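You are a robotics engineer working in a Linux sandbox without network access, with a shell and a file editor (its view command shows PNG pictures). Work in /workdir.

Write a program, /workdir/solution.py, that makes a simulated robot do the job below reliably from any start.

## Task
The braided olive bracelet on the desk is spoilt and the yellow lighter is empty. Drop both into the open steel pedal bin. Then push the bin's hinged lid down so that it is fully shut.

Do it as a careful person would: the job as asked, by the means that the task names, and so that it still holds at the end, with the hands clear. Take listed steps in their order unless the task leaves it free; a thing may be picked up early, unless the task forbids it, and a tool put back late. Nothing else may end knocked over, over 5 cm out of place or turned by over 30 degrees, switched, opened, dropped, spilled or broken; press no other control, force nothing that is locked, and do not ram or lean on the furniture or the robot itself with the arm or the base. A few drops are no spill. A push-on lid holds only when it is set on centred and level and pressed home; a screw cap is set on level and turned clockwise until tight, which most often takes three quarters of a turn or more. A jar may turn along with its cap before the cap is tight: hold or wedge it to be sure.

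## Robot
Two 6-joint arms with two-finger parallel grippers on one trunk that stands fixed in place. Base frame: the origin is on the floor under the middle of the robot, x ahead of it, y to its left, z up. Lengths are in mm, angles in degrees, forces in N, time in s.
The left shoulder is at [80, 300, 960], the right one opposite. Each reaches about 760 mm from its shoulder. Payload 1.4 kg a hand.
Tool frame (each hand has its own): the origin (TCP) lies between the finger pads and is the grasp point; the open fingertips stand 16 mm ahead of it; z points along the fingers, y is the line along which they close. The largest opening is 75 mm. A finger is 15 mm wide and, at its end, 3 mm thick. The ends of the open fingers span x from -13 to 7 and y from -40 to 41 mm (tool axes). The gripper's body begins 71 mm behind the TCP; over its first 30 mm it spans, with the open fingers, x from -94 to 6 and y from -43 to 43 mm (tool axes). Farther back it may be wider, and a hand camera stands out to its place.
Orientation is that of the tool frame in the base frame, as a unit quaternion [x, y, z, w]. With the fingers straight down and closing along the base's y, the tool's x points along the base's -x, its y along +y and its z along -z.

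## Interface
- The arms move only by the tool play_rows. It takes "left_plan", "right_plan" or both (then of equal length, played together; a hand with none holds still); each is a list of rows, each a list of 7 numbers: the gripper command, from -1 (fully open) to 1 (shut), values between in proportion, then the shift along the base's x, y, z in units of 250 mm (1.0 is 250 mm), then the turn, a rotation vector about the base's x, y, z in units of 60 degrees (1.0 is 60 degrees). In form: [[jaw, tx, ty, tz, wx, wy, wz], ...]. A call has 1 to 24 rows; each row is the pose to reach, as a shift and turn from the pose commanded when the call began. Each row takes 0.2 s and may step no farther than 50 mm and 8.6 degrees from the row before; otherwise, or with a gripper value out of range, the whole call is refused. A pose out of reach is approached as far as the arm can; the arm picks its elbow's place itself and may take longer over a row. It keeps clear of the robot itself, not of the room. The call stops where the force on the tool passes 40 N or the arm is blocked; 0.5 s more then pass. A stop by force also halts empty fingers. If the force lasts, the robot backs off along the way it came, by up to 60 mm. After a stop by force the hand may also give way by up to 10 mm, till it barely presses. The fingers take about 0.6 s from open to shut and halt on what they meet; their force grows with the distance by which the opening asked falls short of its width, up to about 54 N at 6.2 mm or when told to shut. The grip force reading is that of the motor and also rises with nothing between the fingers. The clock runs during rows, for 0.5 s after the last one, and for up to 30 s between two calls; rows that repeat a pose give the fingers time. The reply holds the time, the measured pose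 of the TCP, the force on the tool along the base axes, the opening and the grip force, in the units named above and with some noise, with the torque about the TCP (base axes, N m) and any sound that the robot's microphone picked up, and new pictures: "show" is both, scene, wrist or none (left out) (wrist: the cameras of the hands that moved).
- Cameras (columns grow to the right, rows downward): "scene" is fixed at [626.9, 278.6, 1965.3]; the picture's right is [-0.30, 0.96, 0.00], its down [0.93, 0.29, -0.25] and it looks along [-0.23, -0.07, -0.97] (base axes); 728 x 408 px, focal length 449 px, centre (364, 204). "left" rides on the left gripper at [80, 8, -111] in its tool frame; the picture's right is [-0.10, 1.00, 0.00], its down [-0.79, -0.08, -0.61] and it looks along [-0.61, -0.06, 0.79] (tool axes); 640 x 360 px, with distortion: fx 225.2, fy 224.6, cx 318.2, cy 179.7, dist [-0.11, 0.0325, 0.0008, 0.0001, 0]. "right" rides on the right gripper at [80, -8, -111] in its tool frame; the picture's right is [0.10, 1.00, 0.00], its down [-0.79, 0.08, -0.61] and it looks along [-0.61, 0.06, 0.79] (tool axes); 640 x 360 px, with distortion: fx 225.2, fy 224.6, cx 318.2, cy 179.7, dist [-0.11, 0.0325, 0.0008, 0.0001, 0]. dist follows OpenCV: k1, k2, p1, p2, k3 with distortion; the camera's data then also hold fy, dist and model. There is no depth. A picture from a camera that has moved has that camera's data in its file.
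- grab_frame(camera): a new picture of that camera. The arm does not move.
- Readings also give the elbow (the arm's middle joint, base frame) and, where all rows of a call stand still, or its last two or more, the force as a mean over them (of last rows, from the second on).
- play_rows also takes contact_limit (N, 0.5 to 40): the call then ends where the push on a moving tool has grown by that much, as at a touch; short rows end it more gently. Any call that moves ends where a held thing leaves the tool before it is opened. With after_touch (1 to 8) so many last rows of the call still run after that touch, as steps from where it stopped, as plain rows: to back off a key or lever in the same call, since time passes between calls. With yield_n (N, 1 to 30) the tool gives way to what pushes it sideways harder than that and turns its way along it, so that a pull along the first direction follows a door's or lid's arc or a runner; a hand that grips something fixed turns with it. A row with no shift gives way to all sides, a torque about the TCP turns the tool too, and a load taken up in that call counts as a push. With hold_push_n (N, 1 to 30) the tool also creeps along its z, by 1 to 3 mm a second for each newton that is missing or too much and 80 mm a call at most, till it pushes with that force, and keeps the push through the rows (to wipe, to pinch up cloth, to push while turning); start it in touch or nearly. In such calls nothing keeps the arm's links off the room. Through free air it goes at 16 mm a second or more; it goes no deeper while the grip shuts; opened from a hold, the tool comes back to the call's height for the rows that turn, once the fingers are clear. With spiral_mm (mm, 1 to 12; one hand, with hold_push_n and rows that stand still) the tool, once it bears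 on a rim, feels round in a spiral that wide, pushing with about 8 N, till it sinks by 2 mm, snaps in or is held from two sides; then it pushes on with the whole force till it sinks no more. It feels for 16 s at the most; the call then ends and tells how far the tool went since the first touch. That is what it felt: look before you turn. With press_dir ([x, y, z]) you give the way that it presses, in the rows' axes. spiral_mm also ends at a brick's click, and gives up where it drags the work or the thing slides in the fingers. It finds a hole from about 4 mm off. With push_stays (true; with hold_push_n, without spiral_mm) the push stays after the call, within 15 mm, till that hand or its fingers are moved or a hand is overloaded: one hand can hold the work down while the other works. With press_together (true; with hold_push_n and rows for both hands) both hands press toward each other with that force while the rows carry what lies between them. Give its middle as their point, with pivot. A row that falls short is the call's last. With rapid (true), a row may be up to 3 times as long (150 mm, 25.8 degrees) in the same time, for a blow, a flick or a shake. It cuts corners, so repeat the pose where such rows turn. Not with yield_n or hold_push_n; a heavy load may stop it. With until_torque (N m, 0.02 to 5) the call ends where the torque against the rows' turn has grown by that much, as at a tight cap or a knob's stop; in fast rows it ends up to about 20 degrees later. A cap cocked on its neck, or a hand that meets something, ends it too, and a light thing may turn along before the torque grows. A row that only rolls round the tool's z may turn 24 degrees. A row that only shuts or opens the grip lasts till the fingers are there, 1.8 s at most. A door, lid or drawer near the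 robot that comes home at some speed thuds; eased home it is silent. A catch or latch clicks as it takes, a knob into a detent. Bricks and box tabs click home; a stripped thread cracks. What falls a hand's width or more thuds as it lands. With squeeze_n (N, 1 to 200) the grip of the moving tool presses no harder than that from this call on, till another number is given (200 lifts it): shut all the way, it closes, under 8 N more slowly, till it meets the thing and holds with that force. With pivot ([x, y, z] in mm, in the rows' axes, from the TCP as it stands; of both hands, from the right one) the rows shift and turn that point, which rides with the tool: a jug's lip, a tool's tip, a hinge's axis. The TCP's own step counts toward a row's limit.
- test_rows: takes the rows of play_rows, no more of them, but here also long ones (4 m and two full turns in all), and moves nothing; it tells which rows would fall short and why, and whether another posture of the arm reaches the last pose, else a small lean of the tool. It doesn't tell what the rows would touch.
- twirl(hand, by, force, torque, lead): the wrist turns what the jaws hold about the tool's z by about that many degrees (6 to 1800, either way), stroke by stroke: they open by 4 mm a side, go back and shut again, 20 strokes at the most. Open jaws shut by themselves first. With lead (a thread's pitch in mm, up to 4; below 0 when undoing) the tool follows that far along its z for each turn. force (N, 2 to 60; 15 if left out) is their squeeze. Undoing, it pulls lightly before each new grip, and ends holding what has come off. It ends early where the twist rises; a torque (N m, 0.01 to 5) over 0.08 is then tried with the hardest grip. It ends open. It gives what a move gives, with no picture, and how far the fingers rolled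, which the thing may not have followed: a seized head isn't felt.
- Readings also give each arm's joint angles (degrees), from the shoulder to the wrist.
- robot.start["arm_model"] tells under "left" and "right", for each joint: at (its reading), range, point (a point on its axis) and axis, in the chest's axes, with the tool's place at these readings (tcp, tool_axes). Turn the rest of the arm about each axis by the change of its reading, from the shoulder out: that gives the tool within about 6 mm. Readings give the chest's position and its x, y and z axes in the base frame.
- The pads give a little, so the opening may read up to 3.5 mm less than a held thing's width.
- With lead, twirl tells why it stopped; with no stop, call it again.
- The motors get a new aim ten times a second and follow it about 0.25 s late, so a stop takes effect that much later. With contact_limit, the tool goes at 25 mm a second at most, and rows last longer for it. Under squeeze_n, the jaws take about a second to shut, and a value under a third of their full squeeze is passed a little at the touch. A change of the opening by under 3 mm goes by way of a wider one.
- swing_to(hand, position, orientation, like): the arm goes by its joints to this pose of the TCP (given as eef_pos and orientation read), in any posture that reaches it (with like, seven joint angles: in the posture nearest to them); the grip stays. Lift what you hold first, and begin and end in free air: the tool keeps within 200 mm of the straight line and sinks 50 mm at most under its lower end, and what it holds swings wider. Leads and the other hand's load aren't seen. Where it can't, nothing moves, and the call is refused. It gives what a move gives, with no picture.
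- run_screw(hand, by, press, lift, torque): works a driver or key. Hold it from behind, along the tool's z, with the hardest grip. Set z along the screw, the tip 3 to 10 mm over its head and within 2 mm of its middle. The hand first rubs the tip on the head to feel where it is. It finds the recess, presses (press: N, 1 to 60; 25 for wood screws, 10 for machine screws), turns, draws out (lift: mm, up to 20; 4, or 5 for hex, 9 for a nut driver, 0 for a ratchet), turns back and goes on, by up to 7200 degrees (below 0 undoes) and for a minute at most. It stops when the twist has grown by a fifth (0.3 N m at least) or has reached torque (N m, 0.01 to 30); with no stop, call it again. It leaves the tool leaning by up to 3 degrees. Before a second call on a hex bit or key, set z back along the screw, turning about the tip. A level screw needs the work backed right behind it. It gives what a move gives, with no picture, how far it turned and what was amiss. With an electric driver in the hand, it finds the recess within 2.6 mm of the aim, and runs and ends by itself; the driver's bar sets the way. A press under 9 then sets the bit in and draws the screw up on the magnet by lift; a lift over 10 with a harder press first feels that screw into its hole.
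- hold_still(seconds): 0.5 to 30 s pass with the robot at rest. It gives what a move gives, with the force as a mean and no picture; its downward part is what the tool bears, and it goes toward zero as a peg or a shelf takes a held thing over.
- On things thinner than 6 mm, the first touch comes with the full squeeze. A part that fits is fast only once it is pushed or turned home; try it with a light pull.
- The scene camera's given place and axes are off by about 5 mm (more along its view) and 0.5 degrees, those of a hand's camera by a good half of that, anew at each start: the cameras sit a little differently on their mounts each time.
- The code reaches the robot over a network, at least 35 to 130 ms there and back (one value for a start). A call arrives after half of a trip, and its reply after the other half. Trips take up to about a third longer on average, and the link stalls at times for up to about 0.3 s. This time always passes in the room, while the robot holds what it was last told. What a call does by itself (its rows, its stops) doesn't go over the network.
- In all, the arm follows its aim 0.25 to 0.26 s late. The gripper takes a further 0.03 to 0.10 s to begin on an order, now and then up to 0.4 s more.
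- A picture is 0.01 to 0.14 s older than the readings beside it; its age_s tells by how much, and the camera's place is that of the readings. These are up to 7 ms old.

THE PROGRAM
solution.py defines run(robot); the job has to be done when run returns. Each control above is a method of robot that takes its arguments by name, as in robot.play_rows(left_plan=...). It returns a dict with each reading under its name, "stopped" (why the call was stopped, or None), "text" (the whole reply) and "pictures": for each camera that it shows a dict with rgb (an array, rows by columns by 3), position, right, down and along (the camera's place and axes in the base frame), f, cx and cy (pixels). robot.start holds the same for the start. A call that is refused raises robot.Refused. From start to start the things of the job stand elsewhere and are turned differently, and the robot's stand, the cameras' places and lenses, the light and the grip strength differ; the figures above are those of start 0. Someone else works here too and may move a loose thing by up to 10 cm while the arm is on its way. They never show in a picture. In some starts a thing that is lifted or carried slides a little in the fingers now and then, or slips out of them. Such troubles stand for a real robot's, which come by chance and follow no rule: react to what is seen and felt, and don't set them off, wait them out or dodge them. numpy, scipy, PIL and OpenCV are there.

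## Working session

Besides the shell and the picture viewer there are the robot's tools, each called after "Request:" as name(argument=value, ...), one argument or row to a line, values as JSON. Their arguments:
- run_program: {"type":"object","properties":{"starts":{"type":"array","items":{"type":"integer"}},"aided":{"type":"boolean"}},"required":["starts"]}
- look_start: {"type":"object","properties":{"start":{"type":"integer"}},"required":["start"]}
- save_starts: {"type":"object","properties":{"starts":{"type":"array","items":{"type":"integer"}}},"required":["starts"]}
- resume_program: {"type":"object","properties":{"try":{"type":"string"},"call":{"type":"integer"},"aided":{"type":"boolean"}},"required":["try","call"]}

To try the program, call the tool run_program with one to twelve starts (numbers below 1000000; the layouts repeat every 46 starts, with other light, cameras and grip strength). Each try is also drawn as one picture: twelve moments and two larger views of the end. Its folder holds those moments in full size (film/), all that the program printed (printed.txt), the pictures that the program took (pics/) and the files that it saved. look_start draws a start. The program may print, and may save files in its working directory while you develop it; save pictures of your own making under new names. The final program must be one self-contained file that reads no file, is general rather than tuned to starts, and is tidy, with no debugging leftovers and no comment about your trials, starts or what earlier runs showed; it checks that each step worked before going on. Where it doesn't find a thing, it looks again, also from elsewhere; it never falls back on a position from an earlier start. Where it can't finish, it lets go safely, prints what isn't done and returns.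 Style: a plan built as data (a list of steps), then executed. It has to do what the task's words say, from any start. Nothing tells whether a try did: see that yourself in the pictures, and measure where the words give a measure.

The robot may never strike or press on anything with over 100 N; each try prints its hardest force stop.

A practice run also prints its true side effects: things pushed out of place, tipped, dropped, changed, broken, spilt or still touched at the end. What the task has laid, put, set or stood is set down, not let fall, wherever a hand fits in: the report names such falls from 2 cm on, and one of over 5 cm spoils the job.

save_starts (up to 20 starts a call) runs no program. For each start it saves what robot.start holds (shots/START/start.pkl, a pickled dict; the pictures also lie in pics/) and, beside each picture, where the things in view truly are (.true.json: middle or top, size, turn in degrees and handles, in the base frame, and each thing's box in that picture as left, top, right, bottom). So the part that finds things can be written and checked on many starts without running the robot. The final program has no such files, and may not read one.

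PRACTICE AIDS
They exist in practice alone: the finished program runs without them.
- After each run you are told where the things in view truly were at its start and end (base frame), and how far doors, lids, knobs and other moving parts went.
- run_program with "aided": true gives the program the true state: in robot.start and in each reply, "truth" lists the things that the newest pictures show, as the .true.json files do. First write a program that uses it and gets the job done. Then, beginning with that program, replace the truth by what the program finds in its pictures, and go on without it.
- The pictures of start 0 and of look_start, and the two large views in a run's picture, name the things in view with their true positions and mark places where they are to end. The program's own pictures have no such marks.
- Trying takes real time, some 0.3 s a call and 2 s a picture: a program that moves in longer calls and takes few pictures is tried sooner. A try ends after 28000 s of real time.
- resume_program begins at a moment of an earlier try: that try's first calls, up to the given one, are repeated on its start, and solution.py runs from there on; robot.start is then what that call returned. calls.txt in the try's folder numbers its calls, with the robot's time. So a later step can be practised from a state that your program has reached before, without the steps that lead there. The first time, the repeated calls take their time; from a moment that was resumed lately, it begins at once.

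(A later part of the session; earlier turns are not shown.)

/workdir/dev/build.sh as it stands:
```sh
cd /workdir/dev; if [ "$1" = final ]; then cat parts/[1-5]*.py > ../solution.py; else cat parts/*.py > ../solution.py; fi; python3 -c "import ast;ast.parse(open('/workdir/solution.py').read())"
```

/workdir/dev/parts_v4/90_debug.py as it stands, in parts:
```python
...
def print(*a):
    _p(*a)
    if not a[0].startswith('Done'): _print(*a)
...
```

Request:
run_program(
  starts=[61816,954893,533084,226127,40317,91122,455710,439485,74248,253353,96119,578814],
)

```text
start 61816: the program ran to its end; ended at 148 s after 72 calls; force stops 0; side effects: none; picture: runs/024_start61816/film.png
truly, at the start (base frame, mm): olive bracelet with the bare white core middle [281.0, 206.0, 760.0], turned -45.0 degrees; pedal bin middle [658.0, -191.0, 652.0], turned -170.0 degrees; yellow lighter middle [400.0, 147.0, 756.0], turned 94.0 degrees; pedal bin lid middle [684.0, -337.0, 954.0], turned to 94.0 degrees (shut 0.0, open 94.0); olive spool middle [375.0, 257.0, 818.0], turned -45.0 degrees; loose spool end middle [432.0, 244.0, 755.0]; lighter button middle [409.0, 112.0, 755.0], slid to -0.0 (shut 0.0, open 4.0); bracelet tail middle [168.0, 260.0, 752.0]; cracked phone middle [125.0, 216.0, 754.0], turned -47.0 degrees
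truly, at the end (base frame, mm): pedal bin middle [658.0, -191.0, 652.0], turned -170.0 degrees; yellow lighter middle [689.0, -156.0, 521.0], turned -167.0 degrees; pedal bin lid middle [658.0, -190.0, 843.0], turned to -0.0 degrees (shut 0.0, open 94.0); olive spool middle [375.0, 257.0, 818.0], turned -45.0 degrees; loose spool end middle [432.0, 244.0, 755.0]; cracked phone middle [125.0, 216.0, 754.0], turned -47.0 degrees
truly, parts that move: pedal bin lid turns from 0 (shut) to 94 (open) degrees: 94 at the start, -0 to 94 on the way, -0 at the end; lighter button slides from 0 (shut) to 4 (open) mm: -0 at the start, -0 to -0 on the way, -0 at the end; phone side key slides from 0 (shut) to 2 (open) mm: -0 at the start, -0 to -0 on the way, -0 at the end; pedal turns from 0 (shut) to 6 (open) degrees: -0 at the start, -0 to -0 on the way, -0 at the end
Done: find the open bin.
Done: drop the olive bracelet into the bin.
Trying again: the yellow lighter is not where the hand was aiming.
Done: drop the yellow lighter into the bin.
Done: see that neither is left on the desk.
Done: push the bin's lid over.
Done: press the lid fully shut.
Done: take the hands clear.

start 954893: the program ran to its end; ended at 106 s after 59 calls; force stops 0; side effects: none; picture: runs/024_start954893/film.png
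truly, at the start (base frame, mm): olive bracelet with the bare white core middle [210.0, 630.0, 760.0], turned -45.0 degrees; pedal bin middle [587.0, 233.0, 652.0], turned -170.0 degrees; yellow lighter middle [296.0, 495.0, 756.0], turned 171.0 degrees; pedal bin lid middle [613.0, 88.0, 954.0], turned to 94.0 degrees (shut 0.0, open 94.0); lighter button middle [332.0, 496.0, 755.0], slid to -0.0 (shut 0.0, open 4.0); loose spool end middle [362.0, 668.0, 755.0]; olive spool middle [304.0, 682.0, 818.0], turned -45.0 degrees
truly, at the end (base frame, mm): pedal bin middle [587.0, 233.0, 652.0], turned -170.0 degrees; yellow lighter middle [591.0, 249.0, 519.0], turned -136.0 degrees; pedal bin lid middle [587.0, 234.0, 843.0], turned to -0.0 degrees (shut 0.0, open 94.0); olive spool middle [304.0, 682.0, 818.0], turned -45.0 degrees; loose spool end middle [362.0, 668.0, 755.0]; cracked phone middle [54.0, 640.0, 754.0], turned -47.0 degrees
truly, parts that move: pedal bin lid turns from 0 (shut) to 94 (open) degrees: 94 at the start, -0 to 94 on the way, -0 at the end; lighter button slides from 0 (shut) to 4 (open) mm: -0 at the start, -0 to -0 on the way, -0 at the end; pedal turns from 0 (shut) to 6 (open) degrees: -0 at the start, -0 to -0 on the way, -0 at the end
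Done: find the open bin.
Done: drop the olive bracelet into the bin.
Done: drop the yellow lighter into the bin.
Done: see that neither is left on the desk.
Done: push the bin's lid over.
Done: press the lid fully shut.
Done: take the hands clear.

start 533084: the program ran to its end; ended at 104 s after 58 calls; force stops 0; side effects: none; picture: runs/024_start533084/film.png
truly, at the start (base frame, mm): olive bracelet with the bare white core middle [494.0, 397.0, 760.0], turned -90.0 degrees; pedal bin middle [480.0, -150.0, 652.0], turned 145.0 degrees; yellow lighter middle [383.0, 175.0, 756.0], turned 85.0 degrees; pedal bin lid middle [395.0, -271.0, 954.0], turned to 94.0 degrees (shut 0.0, open 94.0); cracked phone middle [391.0, 515.0, 754.0], turned -92.0 degrees; bracelet tail middle [453.0, 515.0, 752.0]; olive spool middle [597.0, 367.0, 818.0], turned -90.0 degrees; loose spool end middle [628.0, 317.0, 755.0]; black chair middle [498.0, -215.0, 414.0], turned -180.0 degrees; lighter button middle [386.0, 138.0, 755.0], slid to -0.0 (shut 0.0, open 4.0)
truly, at the end (base frame, mm): pedal bin middle [480.0, -150.0, 652.0], turned 145.0 degrees; yellow lighter middle [465.0, -195.0, 510.0], turned 157.0 degrees; pedal bin lid middle [481.0, -149.0, 843.0], turned to -0.0 degrees (shut 0.0, open 94.0); cracked phone middle [391.0, 515.0, 754.0], turned -92.0 degrees; olive spool middle [597.0, 367.0, 818.0], turned -90.0 degrees; loose spool end middle [628.0, 317.0, 755.0]
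truly, parts that move: pedal bin lid turns from 0 (shut) to 94 (open) degrees: 94 at the start, -0 to 94 on the way, -0 at the end; lighter button slides from 0 (shut) to 4 (open) mm: -0 at the start, -0 to -0 on the way, -0 at the end; pedal turns from 0 (shut) to 6 (open) degrees: -0 at the start, -0 to -0 on the way, -0 at the end
Done: find the open bin.
Done: drop the olive bracelet into the bin.
Done: drop the yellow lighter into the bin.
Done: see that neither is left on the desk.
Done: push the bin's lid over.
Done: press the lid fully shut.
Done: take the hands clear.

start 226127: the program ran to its end; ended at 458 s after 316 calls; force stops 0; side effects: none; picture: runs/024_start226127/film.png
truly, at the start (base frame, mm): olive bracelet with the bare white core middle [120.0, 543.0, 760.0], turned 39.0 degrees; pedal bin middle [516.0, 233.0, 652.0], turned -170.0 degrees; yellow lighter middle [369.0, 499.0, 756.0], turned 59.0 degrees; pedal bin lid middle [542.0, 88.0, 954.0], turned to 94.0 degrees (shut 0.0, open 94.0); lighter button middle [356.0, 465.0, 755.0], slid to -0.0 (shut 0.0, open 4.0); bracelet tail middle [67.0, 445.0, 733.0]; pedal middle [490.0, 381.0, 519.0], turned to -0.0 degrees (shut 0.0, open 6.0); loose spool end middle [291.0, 668.0, 755.0]; olive spool middle [233.0, 682.0, 818.0], turned -45.0 degrees; black chair middle [575.0, 200.0, 414.0], turned -135.0 degrees
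truly, at the end (base frame, mm): olive bracelet with the bare white core middle [528.0, 260.0, 516.0], turned 98.0 degrees; pedal bin middle [516.0, 233.0, 652.0], turned -170.0 degrees; yellow lighter middle [272.0, 325.0, 756.0], turned 62.0 degrees; pedal bin lid middle [542.0, 88.0, 954.0], turned to 94.0 degrees (shut 0.0, open 94.0); lighter button middle [261.0, 290.0, 755.0], slid to -0.0 (shut 0.0, open 4.0); olive spool middle [233.0, 682.0, 818.0], turned -45.0 degrees; loose spool end middle [291.0, 668.0, 755.0]; cracked phone middle [-17.0, 640.0, 754.0], turned -47.0 degrees
truly, parts that move: pedal bin lid turns from 0 (shut) to 94 (open) degrees: 94 at the start, 94 to 94 on the way, 94 at the end; lighter button slides from 0 (shut) to 4 (open) mm: -0 at the start, -0 to -0 on the way, -0 at the end; pedal turns from 0 (shut) to 6 (open) degrees: -0 at the start, -0 to -0 on the way, -0 at the end; phone side key slides from 0 (shut) to 2 (open) mm: -0 at the start, -0 to -0 on the way, -0 at the end
Done: find the open bin.
Done: drop the olive bracelet into the bin.
Trying again: the yellow lighter is not where the hand was aiming.
Trying again: the hand doesn't get over the bin.
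Trying again: the hand doesn't get over the bin.
Trying again: the hand doesn't get over the bin.
Trying again: the hand doesn't get over the bin.
Trying again: the hand doesn't get over the bin.
Trying again: the hand doesn't get over the bin.
Trying again: the hand doesn't get over the bin.
Trying again: the hand doesn't get over the bin.
Trying again: the hand doesn't get over the bin.
Stopped: the yellow lighter could not be brought to the bin.
Not done: drop the yellow lighter into the bin; see that neither is left on the desk; push the bin's lid over; press the lid fully shut; take the hands clear.

start 40317: the program ran to its end; ended at 112 s after 68 calls; force stops 0; side effects: none; picture: runs/024_start40317/film.png
truly, at the start (base frame, mm): olive bracelet with the bare white core middle [489.0, 294.0, 760.0], turned 3.0 degrees; pedal bin middle [530.0, -200.0, 652.0], turned 145.0 degrees; yellow lighter middle [470.0, 39.0, 756.0], turned -178.0 degrees; pedal bin lid middle [445.0, -321.0, 954.0], turned to 94.0 degrees (shut 0.0, open 94.0); bracelet tail middle [378.0, 247.0, 744.0]; cracked phone middle [441.0, 465.0, 754.0], turned -92.0 degrees; olive spool middle [647.0, 317.0, 818.0], turned -90.0 degrees; lighter button middle [506.0, 47.0, 755.0], slid to -0.0 (shut 0.0, open 4.0); loose spool end middle [678.0, 267.0, 755.0]; cord offcut middle [587.0, 597.0, 752.0]; cord offcut middle [624.0, 593.0, 752.0]
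truly, at the end (base frame, mm): pedal bin middle [530.0, -200.0, 652.0], turned 145.0 degrees; yellow lighter middle [549.0, -206.0, 526.0], turned 121.0 degrees; pedal bin lid middle [531.0, -199.0, 843.0], turned to -0.0 degrees (shut 0.0, open 94.0); cracked phone middle [441.0, 465.0, 754.0], turned -92.0 degrees; olive spool middle [647.0, 317.0, 818.0], turned -90.0 degrees; loose spool end middle [678.0, 267.0, 755.0]
truly, parts that move: pedal bin lid turns from 0 (shut) to 94 (open) degrees: 94 at the start, -0 to 94 on the way, -0 at the end; lighter button slides from 0 (shut) to 4 (open) mm: -0 at the start, -0 to -0 on the way, -0 at the end; pedal turns from 0 (shut) to 6 (open) degrees: -0 at the start, -0 to -0 on the way, -0 at the end
Done: find the open bin.
Done: drop the olive bracelet into the bin.
Done: drop the yellow lighter into the bin.
Done: see that neither is left on the desk.
Done: push the bin's lid over.
Done: press the lid fully shut.
Done: take the hands clear.

start 91122: the program ran to its end; ended at 110 s after 64 calls; force stops 0; side effects: none; picture: runs/024_start91122/film.png
truly, at the start (base frame, mm): olive bracelet with the bare white core middle [544.0, 347.0, 760.0], turned -90.0 degrees; pedal bin middle [530.0, -200.0, 652.0], turned 145.0 degrees; yellow lighter middle [543.0, 126.0, 756.0], turned 160.0 degrees; pedal bin lid middle [445.0, -321.0, 954.0], turned to 94.0 degrees (shut 0.0, open 94.0); cracked phone middle [441.0, 465.0, 754.0], turned -92.0 degrees; bracelet tail middle [503.0, 465.0, 752.0]; cord offcut middle [587.0, 597.0, 752.0]; cord offcut middle [624.0, 593.0, 752.0]; olive spool middle [647.0, 317.0, 818.0], turned -90.0 degrees; loose spool end middle [678.0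, 267.0, 755.0]
truly, at the end (base frame, mm): pedal bin middle [530.0, -200.0, 652.0], turned 145.0 degrees; yellow lighter middle [533.0, -285.0, 510.0], turned -163.0 degrees; pedal bin lid middle [531.0, -199.0, 843.0], turned to -0.0 degrees (shut 0.0, open 94.0); cracked phone middle [440.0, 465.0, 754.0], turned -93.0 degrees; olive spool middle [647.0, 317.0, 818.0], turned -90.0 degrees; loose spool end middle [678.0, 267.0, 755.0]
truly, parts that move: pedal bin lid turns from 0 (shut) to 94 (open) degrees: 94 at the start, -0 to 94 on the way, -0 at the end; lighter button slides from 0 (shut) to 4 (open) mm: -0 at the start, -0 to -0 on the way, -0 at the end; pedal turns from 0 (shut) to 6 (open) degrees: -0 at the start, -0 to -0 on the way, -0 at the end
Done: find the open bin.
Done: drop the olive bracelet into the bin.
Done: drop the yellow lighter into the bin.
Done: see that neither is left on the desk.
Done: push the bin's lid over.
Done: press the lid fully shut.
Done: take the hands clear.

start 455710: the program ran to its end; ended at 99 s after 60 calls; force stops 0; side effects: none; picture: runs/024_start455710/film.png
truly, at the start (base frame, mm): olive bracelet with the bare white core middle [472.0, 348.0, 760.0], turned 168.0 degrees; pedal bin middle [530.0, -150.0, 652.0], turned 145.0 degrees; yellow lighter middle [515.0, 232.0, 756.0], turned -5.0 degrees; pedal bin lid middle [445.0, -271.0, 954.0], turned to 94.0 degrees (shut 0.0, open 94.0); lighter button middle [478.0, 229.0, 755.0], slid to -0.0 (shut 0.0, open 4.0); bracelet tail middle [513.0, 456.0, 752.0]; cracked phone middle [441.0, 515.0, 754.0], turned -92.0 degrees; olive spool middle [647.0, 367.0, 818.0], turned -90.0 degrees; loose spool end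 middle [678.0, 317.0, 755.0]; cord offcut middle [587.0, 647.0, 752.0]; cord offcut middle [624.0, 643.0, 752.0]; black chair middle [548.0, -215.0, 414.0], turned -180.0 degrees
truly, at the end (base frame, mm): pedal bin middle [530.0, -150.0, 652.0], turned 145.0 degrees; yellow lighter middle [592.0, -177.0, 527.0], turned 170.0 degrees; pedal bin lid middle [531.0, -149.0, 843.0], turned to -0.0 degrees (shut 0.0, open 94.0); cracked phone middle [441.0, 515.0, 754.0], turned -92.0 degrees; olive spool middle [647.0, 367.0, 818.0], turned -90.0 degrees; loose spool end middle [678.0, 317.0, 755.0]
truly, parts that move: pedal bin lid turns from 0 (shut) to 94 (open) degrees: 94 at the start, -0 to 94 on the way, -0 at the end; lighter button slides from 0 (shut) to 4 (open) mm: -0 at the start, -0 to -0 on the way, -0 at the end; pedal turns from 0 (shut) to 6 (open) degrees: -0 at the start, -0 to -0 on the way, -0 at the end
Done: find the open bin.
Done: drop the olive bracelet into the bin.
Done: drop the yellow lighter into the bin.
Done: see that neither is left on the desk.
Done: push the bin's lid over.
Done: press the lid fully shut.
Done: take the hands clear.

start 439485: the program ran to its end; ended at 110 s after 66 calls; force stops 0; side effects: none; picture: runs/024_start439485/film.png
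truly, at the start (base frame, mm): olive bracelet with the bare white core middle [614.0, 458.0, 760.0], turned -37.0 degrees; pedal bin middle [530.0, -200.0, 652.0], turned 145.0 degrees; yellow lighter middle [654.0, 61.0, 756.0], turned 55.0 degrees; pedal bin lid middle [445.0, -321.0, 954.0], turned to 94.0 degrees (shut 0.0, open 94.0); cracked phone middle [441.0, 465.0, 754.0], turned -92.0 degrees; bracelet tail middle [513.0, 477.0, 752.0]; cord offcut middle [587.0, 597.0, 752.0]; cord offcut middle [624.0, 593.0, 752.0]; olive spool middle [647.0, 317.0, 818.0], turned -90.0 degrees; loose spool end middle [678.0, 267.0, 755.0]
truly, at the end (base frame, mm): pedal bin middle [530.0, -200.0, 652.0], turned 145.0 degrees; yellow lighter middle [592.0, -241.0, 510.0], turned -19.0 degrees; pedal bin lid middle [531.0, -199.0, 843.0], turned to -0.0 degrees (shut 0.0, open 94.0); cracked phone middle [441.0, 465.0, 754.0], turned -92.0 degrees; olive spool middle [647.0, 317.0, 818.0], turned -90.0 degrees; loose spool end middle [678.0, 267.0, 755.0]
truly, parts that move: pedal bin lid turns from 0 (shut) to 94 (open) degrees: 94 at the start, -0 to 94 on the way, -0 at the end; pedal turns from 0 (shut) to 6 (open) degrees: -0 at the start, -0 to -0 on the way, -0 at the end; lighter button slides from 0 (shut) to 4 (open) mm: -0 at the start, -0 to -0 on the way, -0 at the end
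Done: find the open bin.
Done: drop the olive bracelet into the bin.
Done: drop the yellow lighter into the bin.
Done: see that neither is left on the desk.
Done: push the bin's lid over.
Done: press the lid fully shut.
Done: take the hands clear.

start 74248: the program ran to its end; ended at 109 s after 72 calls; force stops 0; side effects: none; picture: runs/024_start74248/film.png
truly, at the start (base frame, mm): olive bracelet with the bare white core middle [475.0, 343.0, 760.0], turned -6.0 degrees; pedal bin middle [530.0, -150.0, 652.0], turned 145.0 degrees; yellow lighter middle [561.0, 154.0, 756.0], turned -155.0 degrees; pedal bin lid middle [445.0, -271.0, 954.0], turned to 94.0 degrees (shut 0.0, open 94.0); bracelet tail middle [365.0, 314.0, 736.0]; cracked phone middle [441.0, 515.0, 754.0], turned -92.0 degrees; olive spool middle [647.0, 367.0, 818.0], turned -90.0 degrees; loose spool end middle [678.0, 317.0, 755.0]; cord offcut middle [587.0, 647.0, 752.0]; cord offcut middle [624.0, 643.0, 752.0]; black chair middle [548.0, -215.0, 414.0], turned -180.0 degrees
truly, at the end (base frame, mm): pedal bin middle [530.0, -150.0, 652.0], turned 145.0 degrees; yellow lighter middle [595.0, -139.0, 510.0], turned 8.0 degrees; pedal bin lid middle [531.0, -149.0, 843.0], turned to -0.0 degrees (shut 0.0, open 94.0); cracked phone middle [441.0, 515.0, 754.0], turned -92.0 degrees; olive spool middle [647.0, 367.0, 818.0], turned -90.0 degrees; loose spool end middle [678.0, 317.0, 755.0]
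truly, parts that move: pedal bin lid turns from 0 (shut) to 94 (open) degrees: 94 at the start, -0 to 94 on the way, -0 at the end; lighter button slides from 0 (shut) to 4 (open) mm: -0 at the start, -0 to -0 on the way, -0 at the end
Done: find the open bin.
Done: drop the olive bracelet into the bin.
Trying again: the yellow lighter is not where the hand was aiming.
Done: drop the yellow lighter into the bin.
Done: see that neither is left on the desk.
Done: push the bin's lid over.
Done: press the lid fully shut.
Done: take the hands clear.

start 253353: the program ran to its end; ended at 99 s after 57 calls; force stops 0; side effects: none; picture: runs/024_start253353/film.png
truly, at the start (base frame, mm): olive bracelet with the bare white core middle [494.0, 397.0, 760.0], turned -90.0 degrees; pedal bin middle [480.0, -150.0, 652.0], turned 145.0 degrees; yellow lighter middle [452.0, 284.0, 756.0], turned 151.0 degrees; pedal bin lid middle [395.0, -271.0, 954.0], turned to 94.0 degrees (shut 0.0, open 94.0); cracked phone middle [391.0, 515.0, 754.0], turned -92.0 degrees; bracelet tail middle [453.0, 515.0, 752.0]; olive spool middle [597.0, 367.0, 818.0], turned -90.0 degrees; lighter button middle [487.0, 272.0, 755.0], slid to -0.0 (shut 0.0, open 4.0); black chair middle [498.0, -215.0, 414.0], turned -180.0 degrees
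truly, at the end (base frame, mm): pedal bin middle [480.0, -150.0, 652.0], turned 145.0 degrees; yellow lighter middle [486.0, -151.0, 520.0], turned -155.0 degrees; pedal bin lid middle [481.0, -149.0, 843.0], turned to -0.0 degrees (shut 0.0, open 94.0); cracked phone middle [391.0, 515.0, 754.0], turned -92.0 degrees; olive spool middle [597.0, 367.0, 818.0], turned -90.0 degrees; loose spool end middle [628.0, 317.0, 755.0]
truly, parts that move: pedal bin lid turns from 0 (shut) to 94 (open) degrees: 94 at the start, -0 to 94 on the way, -0 at the end; lighter button slides from 0 (shut) to 4 (open) mm: -0 at the start, -0 to -0 on the way, -0 at the end; pedal turns from 0 (shut) to 6 (open) degrees: -0 at the start, -0 to -0 on the way, -0 at the end
Done: find the open bin.
Done: drop the olive bracelet into the bin.
Done: drop the yellow lighter into the bin.
Done: see that neither is left on the desk.
Done: push the bin's lid over.
Done: press the lid fully shut.
Done: take the hands clear.

start 96119: the program ran to its end; ended at 107 s after 58 calls; force stops 0; side effects: none; picture: runs/024_start96119/film.png
truly, at the start (base frame, mm): olive bracelet with the bare white core middle [210.0, 630.0, 760.0], turned -45.0 degrees; pedal bin middle [587.0, 233.0, 652.0], turned -170.0 degrees; yellow lighter middle [296.0, 495.0, 756.0], turned 171.0 degrees; pedal bin lid middle [613.0, 88.0, 954.0], turned to 94.0 degrees (shut 0.0, open 94.0); lighter button middle [332.0, 496.0, 755.0], slid to -0.0 (shut 0.0, open 4.0); olive spool middle [304.0, 682.0, 818.0], turned -45.0 degrees; pedal middle [561.0, 381.0, 519.0], turned to -0.0 degrees (shut 0.0, open 6.0)
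truly, at the end (base frame, mm): pedal bin middle [587.0, 233.0, 652.0], turned -170.0 degrees; yellow lighter middle [596.0, 258.0, 510.0], turned 80.0 degrees; pedal bin lid middle [587.0, 234.0, 843.0], turned to -0.0 degrees (shut 0.0, open 94.0); olive spool middle [304.0, 682.0, 818.0], turned -45.0 degrees; loose spool end middle [362.0, 668.0, 755.0]; cracked phone middle [54.0, 640.0, 754.0], turned -47.0 degrees
truly, parts that move: pedal bin lid turns from 0 (shut) to 94 (open) degrees: 94 at the start, -0 to 94 on the way, -0 at the end; lighter button slides from 0 (shut) to 4 (open) mm: -0 at the start, -0 to -0 on the way, -0 at the end; pedal turns from 0 (shut) to 6 (open) degrees: -0 at the start, -0 to -0 on the way, -0 at the end
Done: find the open bin.
Done: drop the olive bracelet into the bin.
Done: drop the yellow lighter into the bin.
Done: see that neither is left on the desk.
Done: push the bin's lid over.
Done: press the lid fully shut.
Done: take the hands clear.

start 578814: the program ran to its end; ended at 126 s after 75 calls; force stops 0; side effects: none; picture: runs/024_start578814/film.png
truly, at the start (base frame, mm): olive bracelet with the bare white core middle [544.0, 347.0, 760.0], turned -90.0 degrees; pedal bin middle [530.0, -200.0, 652.0], turned 145.0 degrees; yellow lighter middle [543.0, 126.0, 756.0], turned 160.0 degrees; pedal bin lid middle [445.0, -321.0, 954.0], turned to 94.0 degrees (shut 0.0, open 94.0); cracked phone middle [441.0, 465.0, 754.0], turned -92.0 degrees; bracelet tail middle [503.0, 465.0, 752.0]; cord offcut middle [587.0, 597.0, 752.0]; cord offcut middle [624.0, 593.0, 752.0]; olive spool middle [647.0, 317.0, 818.0], turned -90.0 degrees; loose spool end middle [678.0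, 267.0, 755.0]
truly, at the end (base frame, mm): pedal bin middle [530.0, -200.0, 652.0], turned 145.0 degrees; yellow lighter middle [569.0, -200.0, 510.0], turned 137.0 degrees; pedal bin lid middle [531.0, -199.0, 843.0], turned to -0.0 degrees (shut 0.0, open 94.0); cracked phone middle [441.0, 465.0, 754.0], turned -92.0 degrees; olive spool middle [647.0, 317.0, 818.0], turned -90.0 degrees; loose spool end middle [678.0, 267.0, 755.0]
truly, parts that move: pedal bin lid turns from 0 (shut) to 94 (open) degrees: 94 at the start, -0 to 94 on the way, -0 at the end; lighter button slides from 0 (shut) to 4 (open) mm: -0 at the start, -0 to -0 on the way, -0 at the end; pedal turns from 0 (shut) to 6 (open) degrees: -0 at the start, -0 to -0 on the way, -0 at the end
Done: find the open bin.
Done: drop the olive bracelet into the bin.
Trying again: the yellow lighter is not where the hand was aiming.
Done: drop the yellow lighter into the bin.
Done: see that neither is left on the desk.
Done: push the bin's lid over.
Done: press the lid fully shut.
Done: take the hands clear.
```

```bash
cd /workdir; md5sum solution.py; sed -n 25,110p runs/024_start226127/calls.txt | tr '\n' ';'; echo; ls runs/024_start226127/pics/*.png | xargs -n1 basename | head -60 | tr '\n' ' '
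python3 - <<'EOF'
import cv2, glob, os, numpy as np
s='226127'
ps = sorted(glob.glob(f'/workdir/runs/024_start{s}/pics/*.png'))
ps = [p for p in ps if 20<int(os.path.basename(p)[:3])][:24]
tiles=[]
for p in ps:
    im = cv2.resize(cv2.imread(p),(480,270))
    cv2.putText(im, os.path.basename(p),(4,18),0,0.6,(0,0,255),2)
    tiles.append(im)
while len(tiles)%4: tiles.append(0*tiles[0])
cv2.imwrite(f'/workdir/view/s{s}.png', np.vstack([np.hstack(tiles[i:i+4]) for i in range(0,len(tiles),4)]))
EOF
```

```text
9ce3e29247032899abaff7e899d275a4  solution.py
25 37.3 s grab_frame;26 40.4 s play_rows;27 40.5 s grab_frame;28 42.3 s play_rows;29 42.5 s grab_frame;30 46.3 s play_rows;31 46.5 s grab_frame;32 46.6 s grab_frame;33 52.0 s play_rows;34 52.1 s grab_frame;35 55.7 s play_rows;36 55.8 s grab_frame;37 57.5 s play_rows;38 58.7 s play_rows;39 60.0 s play_rows;40 61.2 s play_rows;41 62.6 s play_rows;42 64.3 s play_rows;43 65.9 s play_rows;44 66.1 s grab_frame;45 69.0 s play_rows;46 69.2 s grab_frame;47 71.4 s play_rows;48 71.5 s grab_frame;49 73.8 s play_rows;50 73.9 s grab_frame;51 76.2 s play_rows;52 78.2 s play_rows;53 79.7 s play_rows;54 81.0 s play_rows;55 82.2 s play_rows;56 83.5 s play_rows;57 84.7 s play_rows;58 86.0 s play_rows;59 87.4 s play_rows;60 89.0 s play_rows;61 89.2 s grab_frame;62 93.3 s play_rows;63 93.5 s grab_frame;64 96.8 s play_rows;65 97.0 s grab_frame;66 98.6 s play_rows;67 99.8 s play_rows;68 101.1 s play_rows;69 102.3 s play_rows;70 103.6 s play_rows;71 105.2 s play_rows;72 106.8 s play_rows;73 107.0 s grab_frame;74 109.9 s play_rows;75 110.1 s grab_frame;76 112.0 s play_rows;77 112.2 s grab_frame;78 114.4 s play_rows;79 114.5 s grab_frame;80 116.4 s play_rows;81 118.6 s play_rows;82 120.1 s play_rows;83 121.4 s play_rows;84 122.6 s play_rows;85 123.8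 s play_rows;86 125.1 s play_rows;87 126.3 s play_rows;88 127.7 s play_rows;89 129.4 s play_rows;90 129.5 s grab_frame;91 134.4 s play_rows;92 134.5 s grab_frame;93 137.9 s play_rows;94 138.1 s grab_frame;95 139.7 s play_rows;96 141.0 s play_rows;97 142.3 s play_rows;98 143.6 s play_rows;99 145.0 s play_rows;100 146.7 s play_rows;101 148.3 s play_rows;102 148.5 s grab_frame;103 151.4 s play_rows;104 151.6 s grab_frame;105 153.9 s play_rows;106 154.1 s grab_frame;107 156.1 s play_rows;108 156.2 s grab_frame;109 158.2 s play_rows;110 160.3 s play_rows;
000_left.png 000_right.png 000_scene.png 001_scene.png 003_scene.png 004_scene.png 008_left.png 010_left.png 021_scene.png 023_scene.png 025_scene.png 026_scene.png 028_left.png 031_left.png 033_scene.png 035_left.png 036_scene.png 039_left.png 041_left.png 051_scene.png 053_scene.png 055_scene.png 057_scene.png 070_scene.png 072_left.png 075_left.png 084_scene.png 086_scene.png 088_scene.png 090_scene.png 103_scene.png 105_left.png 108_left.png 117_scene.png 119_scene.png 121_scene.png 123_scene.png 135_scene.png 137_left.png 139_left.png 148_scene.png 150_scene.png 152_scene.png 154_scene.png 166_scene.png 168_left.png 169_scene.png 171_left.png 172_scene.png 174_left.png 176_left.png 184_scene.png 186_scene.png 188_scene.png 190_scene.png 202_scene.png 204_left.png 205_scene.png 207_left.png 211_left.png xargs: basename: terminated by signal 13
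```

View /workdir/view/s226127.png

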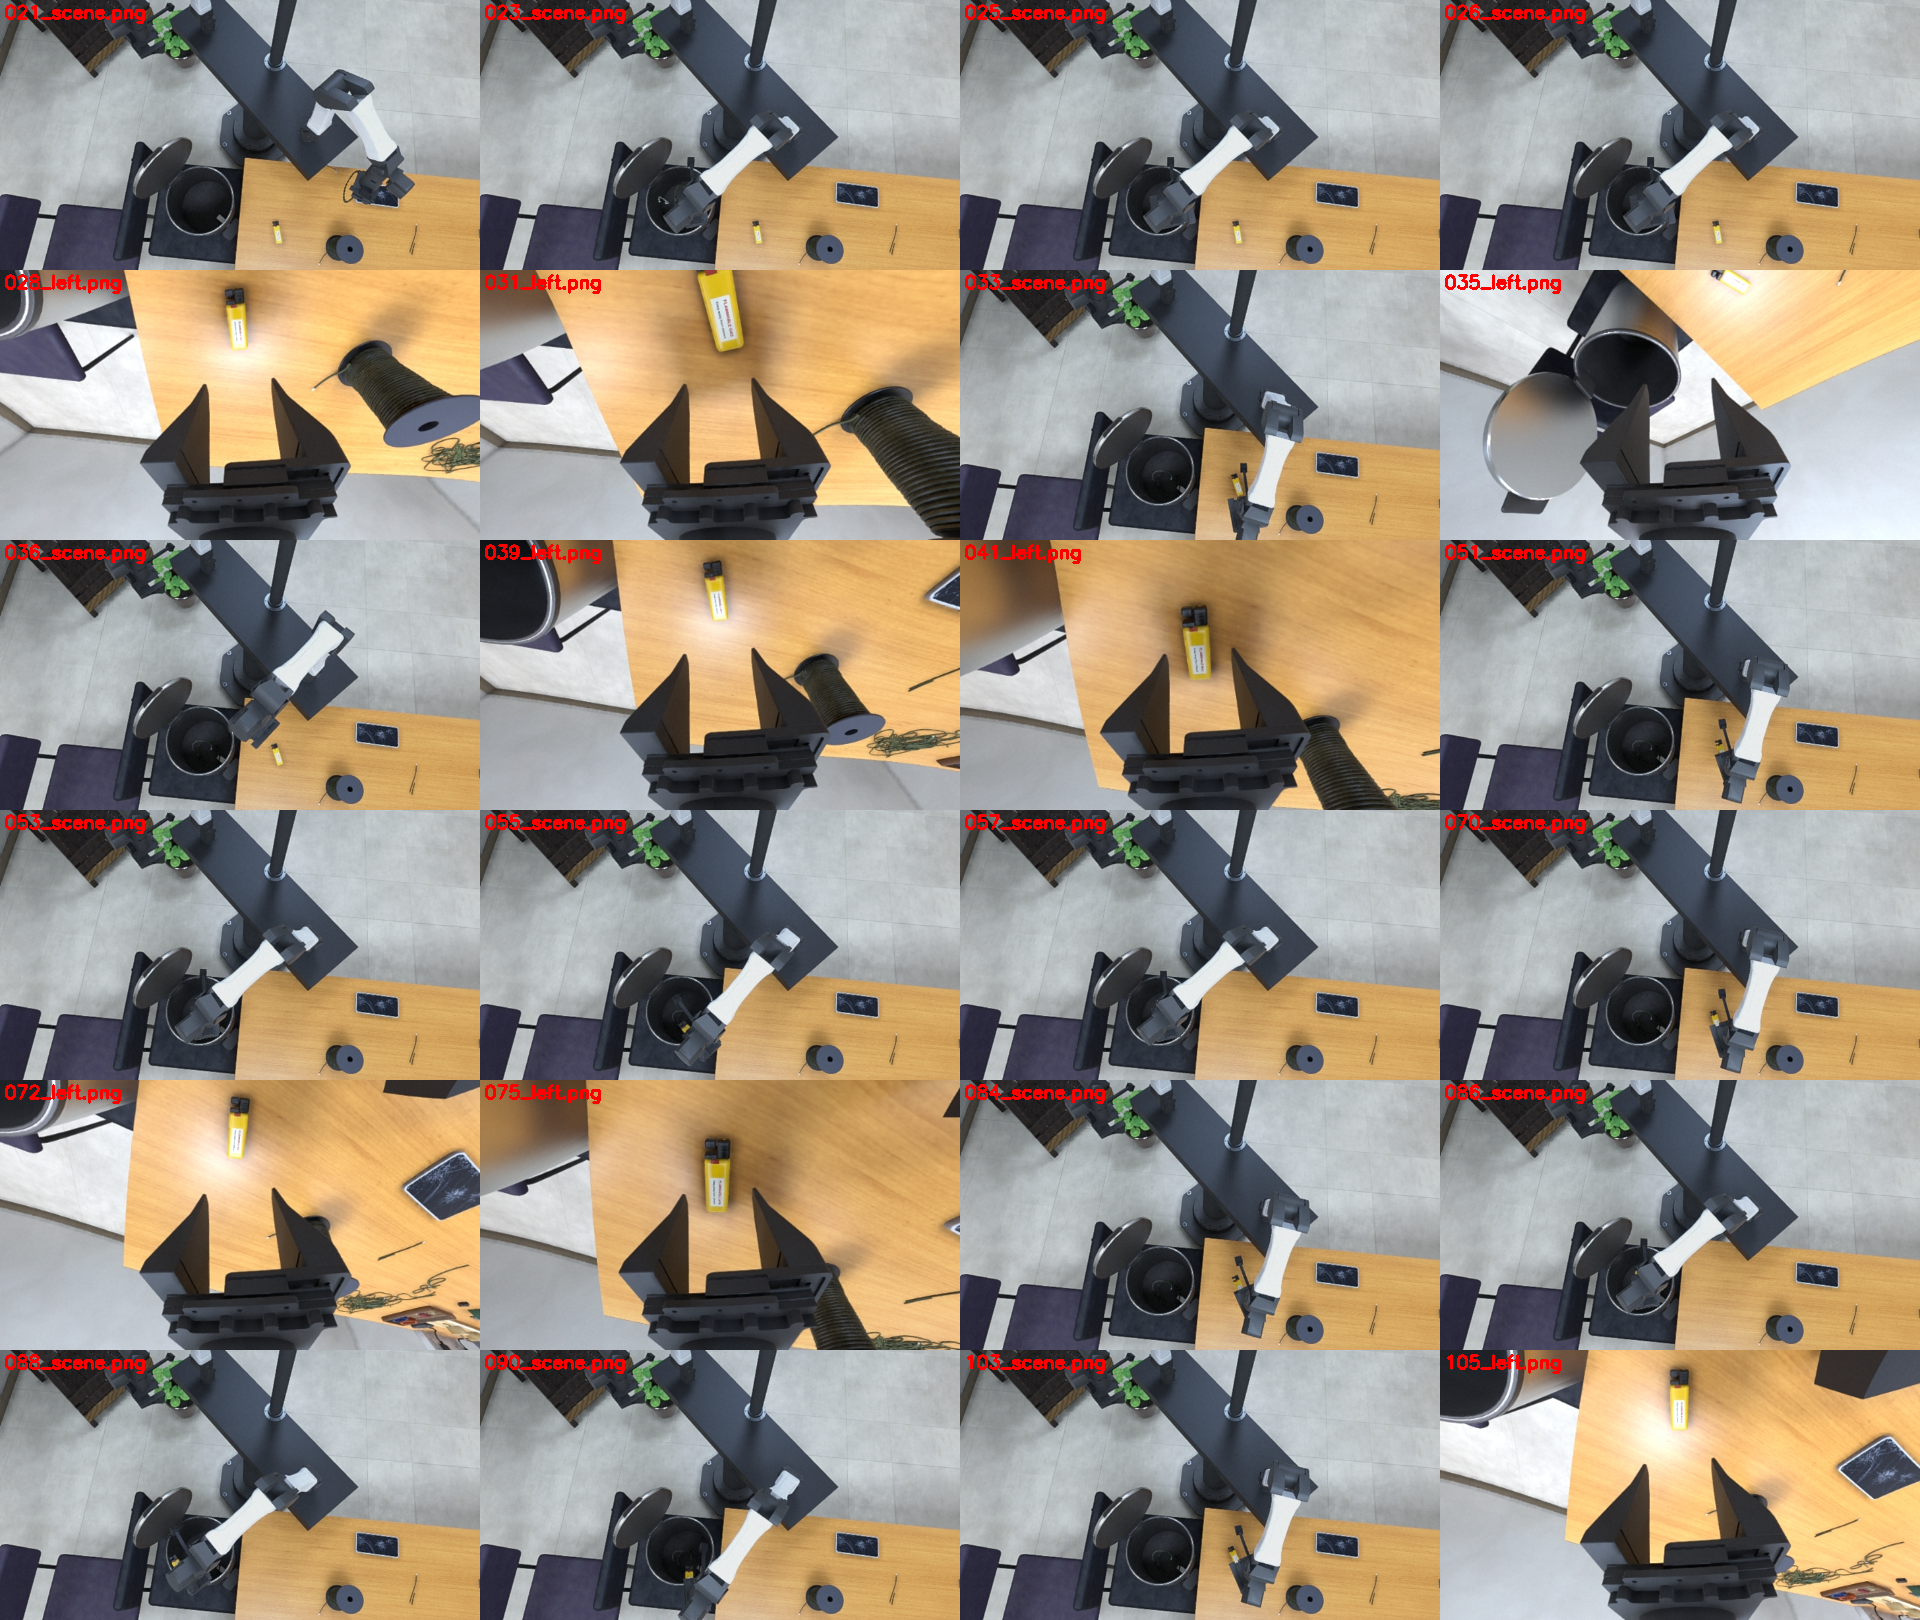

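```bash
cd /workdir; bash dev/build.sh; cat dev/off.py | head -60; cat dev/ed.py
```

```text
import sys,time
from common import *
exec(''.join(open(f).read() for f in sorted(glob.glob('/workdir/dev/parts/[1-5]*.py'))))
class R: pass
def ctr(t): return np.array(t['centre'],float)
def mkjob(s,rest=True):
    d,_=load(s); T=truth(s); r=R(); r.start=d; j=Job(r); w=j.world
    w.bin=at_height(ctr(T['pedal bin']),RIM_Z); w.hinge_azimuth=float(bearing(ctr(T['pedal bin lid'])-w.bin))
    w.spool=at_height(ctr(T['olive spool']),SPOOL.z) if 'olive spool' in T else None
    j.body.reading=dict(d)
    if rest:
        def travel(hand,goal,step=0):
            p,f,_=j.body.arms[hand].forward(goal); j.body.reading[hand+'_eef_pos']=p; j.body.reading[hand+'_orientation']=Rotation.from_matrix(f).as_quat()
        j.body.travel=travel
        for h in HANDS: j.rest(h)
    return j,d,T
class NoView:
    def clutter(s,p,r): return np.zeros(len(p))
def sub(fn,a,b,n=1):
    s=open(fn).read(); assert s.count(a)==n,(fn,a,s.count(a)); open(fn,'w').write(s.replace(a,b))
def between(fn,a,b,new):
    s=open(fn).read(); assert s.count(a)==1,(a,s.count(a)); i=s.index(a); k=s.index(b,i); open(fn,'w').write(s[:i]+new+s[k:])
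H,A,V,P,J,D=['/workdir/dev/parts/'+f for f in ('10_head.py','20_arm.py','30_vision.py','40_plan.py','50_job.py','90_debug.py')]
```

Request:
run_program(
  starts=[226127],
  aided=true,
)

```text
start 226127: the program ran to its end; ended at 334 s after 213 calls; force stops 0; side effects: none; picture: runs/025_start226127/film.png
truly, at the start (base frame, mm): olive bracelet with the bare white core middle [120.0, 543.0, 760.0], turned 39.0 degrees; pedal bin middle [516.0, 233.0, 652.0], turned -170.0 degrees; yellow lighter middle [369.0, 499.0, 756.0], turned 59.0 degrees; pedal bin lid middle [542.0, 88.0, 954.0], turned to 94.0 degrees (shut 0.0, open 94.0); lighter button middle [356.0, 465.0, 755.0], slid to -0.0 (shut 0.0, open 4.0); bracelet tail middle [67.0, 445.0, 733.0]; pedal middle [490.0, 381.0, 519.0], turned to -0.0 degrees (shut 0.0, open 6.0); loose spool end middle [291.0, 668.0, 755.0]; olive spool middle [233.0, 682.0, 818.0], turned -45.0 degrees; black chair middle [575.0, 200.0, 414.0], turned -135.0 degrees
truly, at the end (base frame, mm): pedal bin middle [516.0, 233.0, 652.0], turned -170.0 degrees; yellow lighter middle [551.0, 247.0, 517.0], turned 87.0 degrees; pedal bin lid middle [516.0, 234.0, 843.0], turned to -0.0 degrees (shut 0.0, open 94.0); olive spool middle [233.0, 682.0, 818.0], turned -45.0 degrees; loose spool end middle [291.0, 668.0, 755.0]; cracked phone middle [-17.0, 640.0, 754.0], turned -47.0 degrees
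truly, parts that move: pedal bin lid turns from 0 (shut) to 94 (open) degrees: 94 at the start, -0 to 94 on the way, -0 at the end; lighter button slides from 0 (shut) to 4 (open) mm: -0 at the start, -0 to -0 on the way, -0 at the end; pedal turns from 0 (shut) to 6 (open) degrees: -0 at the start, -0 to -0 on the way, -0 at the end
Trying again: the yellow lighter is not where the hand was aiming.
Trying again: the hand doesn't get over the bin.
Trying again: the hand doesn't get over the bin.
Trying again: the hand doesn't get over the bin.
Trying again: the hand doesn't get over the bin.
```

```bash
cd /workdir; grep -E 'see bin|carry_to_bin<drop|Trying|letgo|Done' runs/025_start226127/dbg.txt | cut -c1-140 | head -70; echo; for d in runs/01[4-8]*; do python3 - "$d" <<'EOF'
import sys,re
d=sys.argv[1]
L=[re.match(r'\s+see bin S \[(.*?), (.*?), .*\] \S+ (\S+)',l) for l in open(d+'/dbg.txt')]
L=[(float(m[1]),float(m[2]),float(m[3])) for m in L if m]
ok=[l for l in L if l[2]>=0.4]
x,y=ok[0][:2]
bad=[l for l in L if abs(l[0]-x)+abs(l[1]-y)>12 and l[2]>0.25]
print(d[5:], 'first %.2f'%L[0][2], 'min true %.2f'%min(l[2] for l in L if abs(l[0]-x)+abs(l[1]-y)<=12 and l[2]>0.1), 'false', [(int(l[0]-x),int(l[1]-y),l[2]) for l in bad])
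EOF
done
```

```text
     see bin S [524.0, 238.0, 825.0] 0 0.96
     see bin S [525.0, 237.0, 825.0] 0 0.96
Done: find the open bin.
     see bin S [525.0, 237.0, 825.0] 0 0.97
     see bin S [525.0, 237.0, 825.0] 0 0.96
  #19 t=31 l n=19 travel<carry_to_bin<drop [494, 266, 944] gap 5.4 F[-11, 0, -3]  []
     see bin S [526.0, 238.0, 825.0] 0 0.56
     letgo held [520.0, 251.0, 935.0] off 14 lean 9 yz -0.16
     see bin S [526.0, 238.0, 825.0] 0 0.58
Done: drop the olive bracelet into the bin.
     see bin S [526.0, 238.0, 825.0] 0 0.58
Trying again: the yellow lighter is not where the hand was aiming.
     see bin S [525.0, 237.0, 825.0] 0 0.95
     see bin S [525.0, 237.0, 825.0] 0 0.94
     see bin S [525.0, 237.0, 825.0] 0 0.96
  #48 t=73 l n=12 travel<carry_to_bin<drop [518, 262, 948] gap 23.2 F[-9, 0, -2]  []
     see bin S [624.0, 270.0, 825.0] 0 0.53
  #50 t=75 l n=4 travel<carry_to_bin<drop [624, 278, 969] gap 23.2 F[-14, -2, -3]  []
     see bin S [561.0, 331.0, 825.0] 0 0.72
  #52 t=77 l n=4 travel<carry_to_bin<drop [565, 356, 918] gap 23.2 F[4, 1, 2]  []
     see bin S [525.0, 238.0, 825.0] 0 0.96
  #54 t=79 l n=4 travel<carry_to_bin<drop [517, 259, 931] gap 23.2 F[11, 0, 3]  []
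Trying again: the hand doesn't get over the bin.
     letgo held [304.0, 559.0, 742.0] off 389 lean 37 yz -0.00
     see bin S [525.0, 237.0, 825.0] 0 0.96
     see bin S [525.0, 237.0, 825.0] 0 0.94
     see bin S [525.0, 237.0, 825.0] 0 0.96
  #85 t=128 l n=12 travel<carry_to_bin<drop [515, 264, 952] gap 23.2 F[-9, 0, -4]  []
     see bin S [622.0, 270.0, 825.0] 0 0.53
  #87 t=130 l n=5 travel<carry_to_bin<drop [609, 261, 913] gap 23.2 F[3, 0, 1]  []
     see bin S [524.0, 235.0, 825.0] 0 0.63
  #89 t=132 l n=5 travel<carry_to_bin<drop [519, 255, 937] gap 23.2 F[9, -1, 1]  []
     see bin S [623.0, 269.0, 825.0] 0 0.52
  #91 t=134 l n=4 travel<carry_to_bin<drop [600, 268, 917] gap 23.2 F[8, 0, 1]  []
Trying again: the hand doesn't get over the bin.
     letgo held [296.0, 554.0, 742.0] off 434 lean 33 yz 0.01
     see bin S [525.0, 237.0, 825.0] 0 0.96
     see bin S [525.0, 237.0, 825.0] 0 0.95
     see bin S [525.0, 237.0, 825.0] 0 0.96
  #120 t=181 l n=12 travel<carry_to_bin<drop [521, 261, 954] gap 23.4 F[-10, 0, -4]  []
     see bin S [623.0, 269.0, 825.0] 0 0.54
  #122 t=183 l n=4 travel<carry_to_bin<drop [610, 265, 918] gap 23.4 F[-14, -1, -3]  []
     see bin S [562.0, 330.0, 825.0] 0 0.88
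  #124 t=185 l n=4 travel<carry_to_bin<drop [551, 332, 908] gap 23.4 F[0, 0, -1]  []
     see bin S [525.0, 238.0, 825.0] 0 0.91
  #127 t=188 l n=4 travel<carry_to_bin<drop [520, 265, 949] gap 23.4 F[8, 0, 1]  []
Trying again: the hand doesn't get over the bin.
     letgo held [281.0, 540.0, 741.0] off 388 lean 30 yz -0.00
     see bin S [525.0, 237.0, 825.0] 0 0.96
     see bin S [525.0, 237.0, 825.0] 0 0.94
     see bin S [525.0, 237.0, 825.0] 0 0.96
  #156 t=234 l n=12 travel<carry_to_bin<drop [517, 263, 953] gap 23.2 F[-3, 0, -1]  []
     see bin S [623.0, 269.0, 825.0] 0 0.54
  #158 t=236 l n=4 travel<carry_to_bin<drop [620, 278, 972] gap 23.2 F[-6, -1, -1]  []
     see bin S [562.0, 331.0, 825.0] 0 0.77
  #160 t=238 l n=4 travel<carry_to_bin<drop [548, 334, 946] gap 23.2 F[5, 0, 0]  []
     see bin S [525.0, 238.0, 825.0] 0 0.94
  #162 t=239 l n=3 travel<carry_to_bin<drop [516, 262, 941] gap 23.2 F[11, 0, 2]  []
Trying again: the hand doesn't get over the bin.
     letgo held [276.0, 533.0, 741.0] off 386 lean 30 yz 0.00
     see bin S [525.0, 237.0, 825.0] 0 0.96
     see bin S [525.0, 237.0, 825.0] 0 0.94
     see bin S [525.0, 237.0, 825.0] 0 0.96
  #191 t=284 l n=12 travel<carry_to_bin<drop [512, 257, 920] gap 23.5 F[-11, 3, -2]  []
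     see bin S [525.0, 236.0, 825.0] 0 1.32
     letgo held [525.0, 252.0, 906.0] off 13 lean 10 yz 0.19
     see bin S [525.0, 236.0, 825.0] 0 1.30
Done: drop the yellow lighter into the bin.
     see bin S [525.0, 237.0, 825.0] 0 0.94
     see bin S [525.0, 237.0, 825.0] 0 0.94

014_start15 first 1.16 min true 1.15 false []
014_start18 first 1.20 min true 1.11 false []
014_start3 first 1.22 min true 1.08 false []
014_start37 first 1.01 min true 0.93 false [(113, -117, 0.26), (113, -117, 0.26)]
014_start38 first 1.10 min true 1.04 false [(118, -99, 0.26), (118, -99, 0.27)]
014_start40 first 1.30 min true 1.11 false []
014_start44 first 1.13 min true 1.00 false []
014_start47 first 1.16 min true 0.74 false []
014_start49 first 1.35 min true 0.91 false []
014_start59 first 1.16 min true 1.14 false []
014_start7 first 1.05 min true 0.77 false []
014_start81 first 1.33 min true 1.16 false []
015_start10 first 1.28 min true 1.27 false []
015_start11 first 1.26 min true 1.12 false []
015_start12 first 1.22 min true 1.05 false []
015_start14 first 1.04 min true 0.99 false []
015_start16 first 1.26 min true 1.11 false []
015_start17 first 1.20 min true 1.03 false []
015_start20 first 1.17 min true 1.10 false []
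015_start21 first 1.22 min true 1.21 false []
015_start24 first 0.99 min true 0.79 false []
015_start4 first 1.20 min true 1.03 false []
015_start6 first 1.16 min true 0.98 false []
015_start9 first 1.23 min true 1.20 false []
016_start17 first 1.20 min true 1.07 false []
016_start21 first 1.22 min true 0.96 false []
016_start27 first 1.33 min true 1.18 false []
016_start3 first 1.22 min true 1.08 false []
016_start30 first 1.34 min true 1.16 false []
016_start31 first 1.11 min true 1.11 false []
016_start32 first 1.13 min true 1.11 false []
016_start33 first 1.14 min true 0.97 false []
016_start34 first 1.19 min true 1.10 false []
016_start36 first 1.22 min true 1.01 false []
016_start39 first 1.15 min true 1.09 false []
016_start49 first 1.35 min true 1.06 false []
017_start0 first 1.03 min true 1.03 false [(110, -125, 0.29), (105, -127, 0.29)]
017_start19 first 1.23 min true 1.13 false []
017_start2 first 1.30 min true 1.18 false []
017_start22 first 1.11 min true 1.00 false []
017_start23 first 1.06 min true 0.95 false [(118, -115, 0.3), (118, -114, 0.3)]
017_start25 first 1.08 min true 1.08 false []
017_start26 first 1.38 min true 0.94 false []
017_start28 first 1.13 min true 1.01 false []
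017_start29 first 1.12 min true 1.10 false []
017_start41 first 1.17 min true 1.17 false []
017_start5 first 1.21 min true 0.97 false []
017_start8 first 1.24 min true 1.12 false []
018_start185 first 1.32 min true 1.24 false []
018_start187 first 1.25 min true 1.00 false []
018_start201 first 1.14 min true 1.06 false []
018_start202 first 1.34 min true 0.90 false []
018_start203 first 1.10 min true 1.10 false []
018_start219 first 1.28 min true 1.18 false []
018_start226 first 1.18 min true 0.91 false []
018_start227 first 1.15 min true 1.15 false [(127, -97, 0.29), (127, -98, 0.28)]
018_start229 first 1.12 min true 1.09 false []
018_start233 first 1.01 min true 0.83 false [(-113, -107, 0.28), (-112, -109, 0.27)]
018_start249 first 0.95 min true 0.84 false []
018_start265 first 1.18 min true 1.17 false []
```

```bash
cd /workdir; ls shots | wc -l; cat dev/common.py | head -30; python3 - <<'EOF'
import re,glob
for d in sorted(glob.glob('/workdir/runs/01[4-8]*')+glob.glob('/workdir/runs/02[05]*')):
    L=[re.match(r'\s+see spool (\S) \[(.*?), (.*?), .*\] \S+ (\S+)',l) for l in open(d+'/dbg.txt')]
    L=[(float(m[2]),float(m[3]),float(m[4]),m[1]) for m in L if m]
    ok=[l for l in L if l[2]>=0.25]
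    if not ok: print(d[14:],'never'); continue
    x,y=max(ok,key=lambda l:l[2])[:2]
    bad=[l for l in L if abs(l[0]-x)+abs(l[1]-y)>25 and l[2]>0.08]
    if bad: print(d[14:], 'false', [(int(l[0]-x),int(l[1]-y),l[2],l[3]) for l in bad])
EOF
```

```text
99
import pickle, json, numpy as np, cv2, glob, os
def load(s):
    d=pickle.load(open(f'/workdir/shots/{s}/start.pkl','rb'))
    t={}
    for c in ('scene','left','right'):
        for th in json.load(open(f'/workdir/shots/{s}/pics/000_{c}.true.json'))['things']:
            t.setdefault(th['name'],th)
    return d,t
def starts(): return sorted(int(os.path.basename(p)) for p in glob.glob('/workdir/shots/*'))
def sheet(ims,cols,fn):
    h=max(i.shape[0] for i in ims); w=max(i.shape[1] for i in ims)
    rows=(len(ims)+cols-1)//cols
    S=np.zeros((rows*h,cols*w,3),np.uint8)
    for k,i in enumerate(ims):
        S[k//cols*h:k//cols*h+i.shape[0],k%cols*w:k%cols*w+i.shape[1]]=i
    cv2.imwrite(fn,S[...,::-1])
def lab(im,t):
    im=np.ascontiguousarray(im).copy(); cv2.putText(im,str(t),(5,20),0,0.7,(255,0,0),2); return im
_T={}
def truth(s):
    if not _T:
        for k in starts(): _T.setdefault(k%46,{}).update(load(k)[1])
    return _T[s%46]
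BR='olive bracelet with the bare white core'
015_start21 false [(-170, 81, 0.09, 'S'), (-170, 81, 0.09, 'S'), (-170, 81, 0.09, 'S')]
015_start4 false [(-156, -388, 0.1, 'S'), (-156, -388, 0.1, 'S'), (-156, -388, 0.1, 'S'), (-156, -388, 0.1, 'S'), (-156, -388, 0.1, 'S')]
016_start21 false [(-169, 82, 0.09, 'S'), (-169, 82, 0.09, 'S'), (-169, 82, 0.09, 'S')]
017_start26 false [(-165, 142, 0.09, 'S'), (-165, 142, 0.09, 'S')]
017_start5 false [(16, 17, 0.36, 'S'), (16, 17, 0.36, 'S'), (16, 17, 0.37, 'S'), (16, 17, 0.36, 'S'), (16, 17, 0.36, 'S'), (16, 17, 0.36, 'S'), (16, 17, 0.36, 'S')]
```

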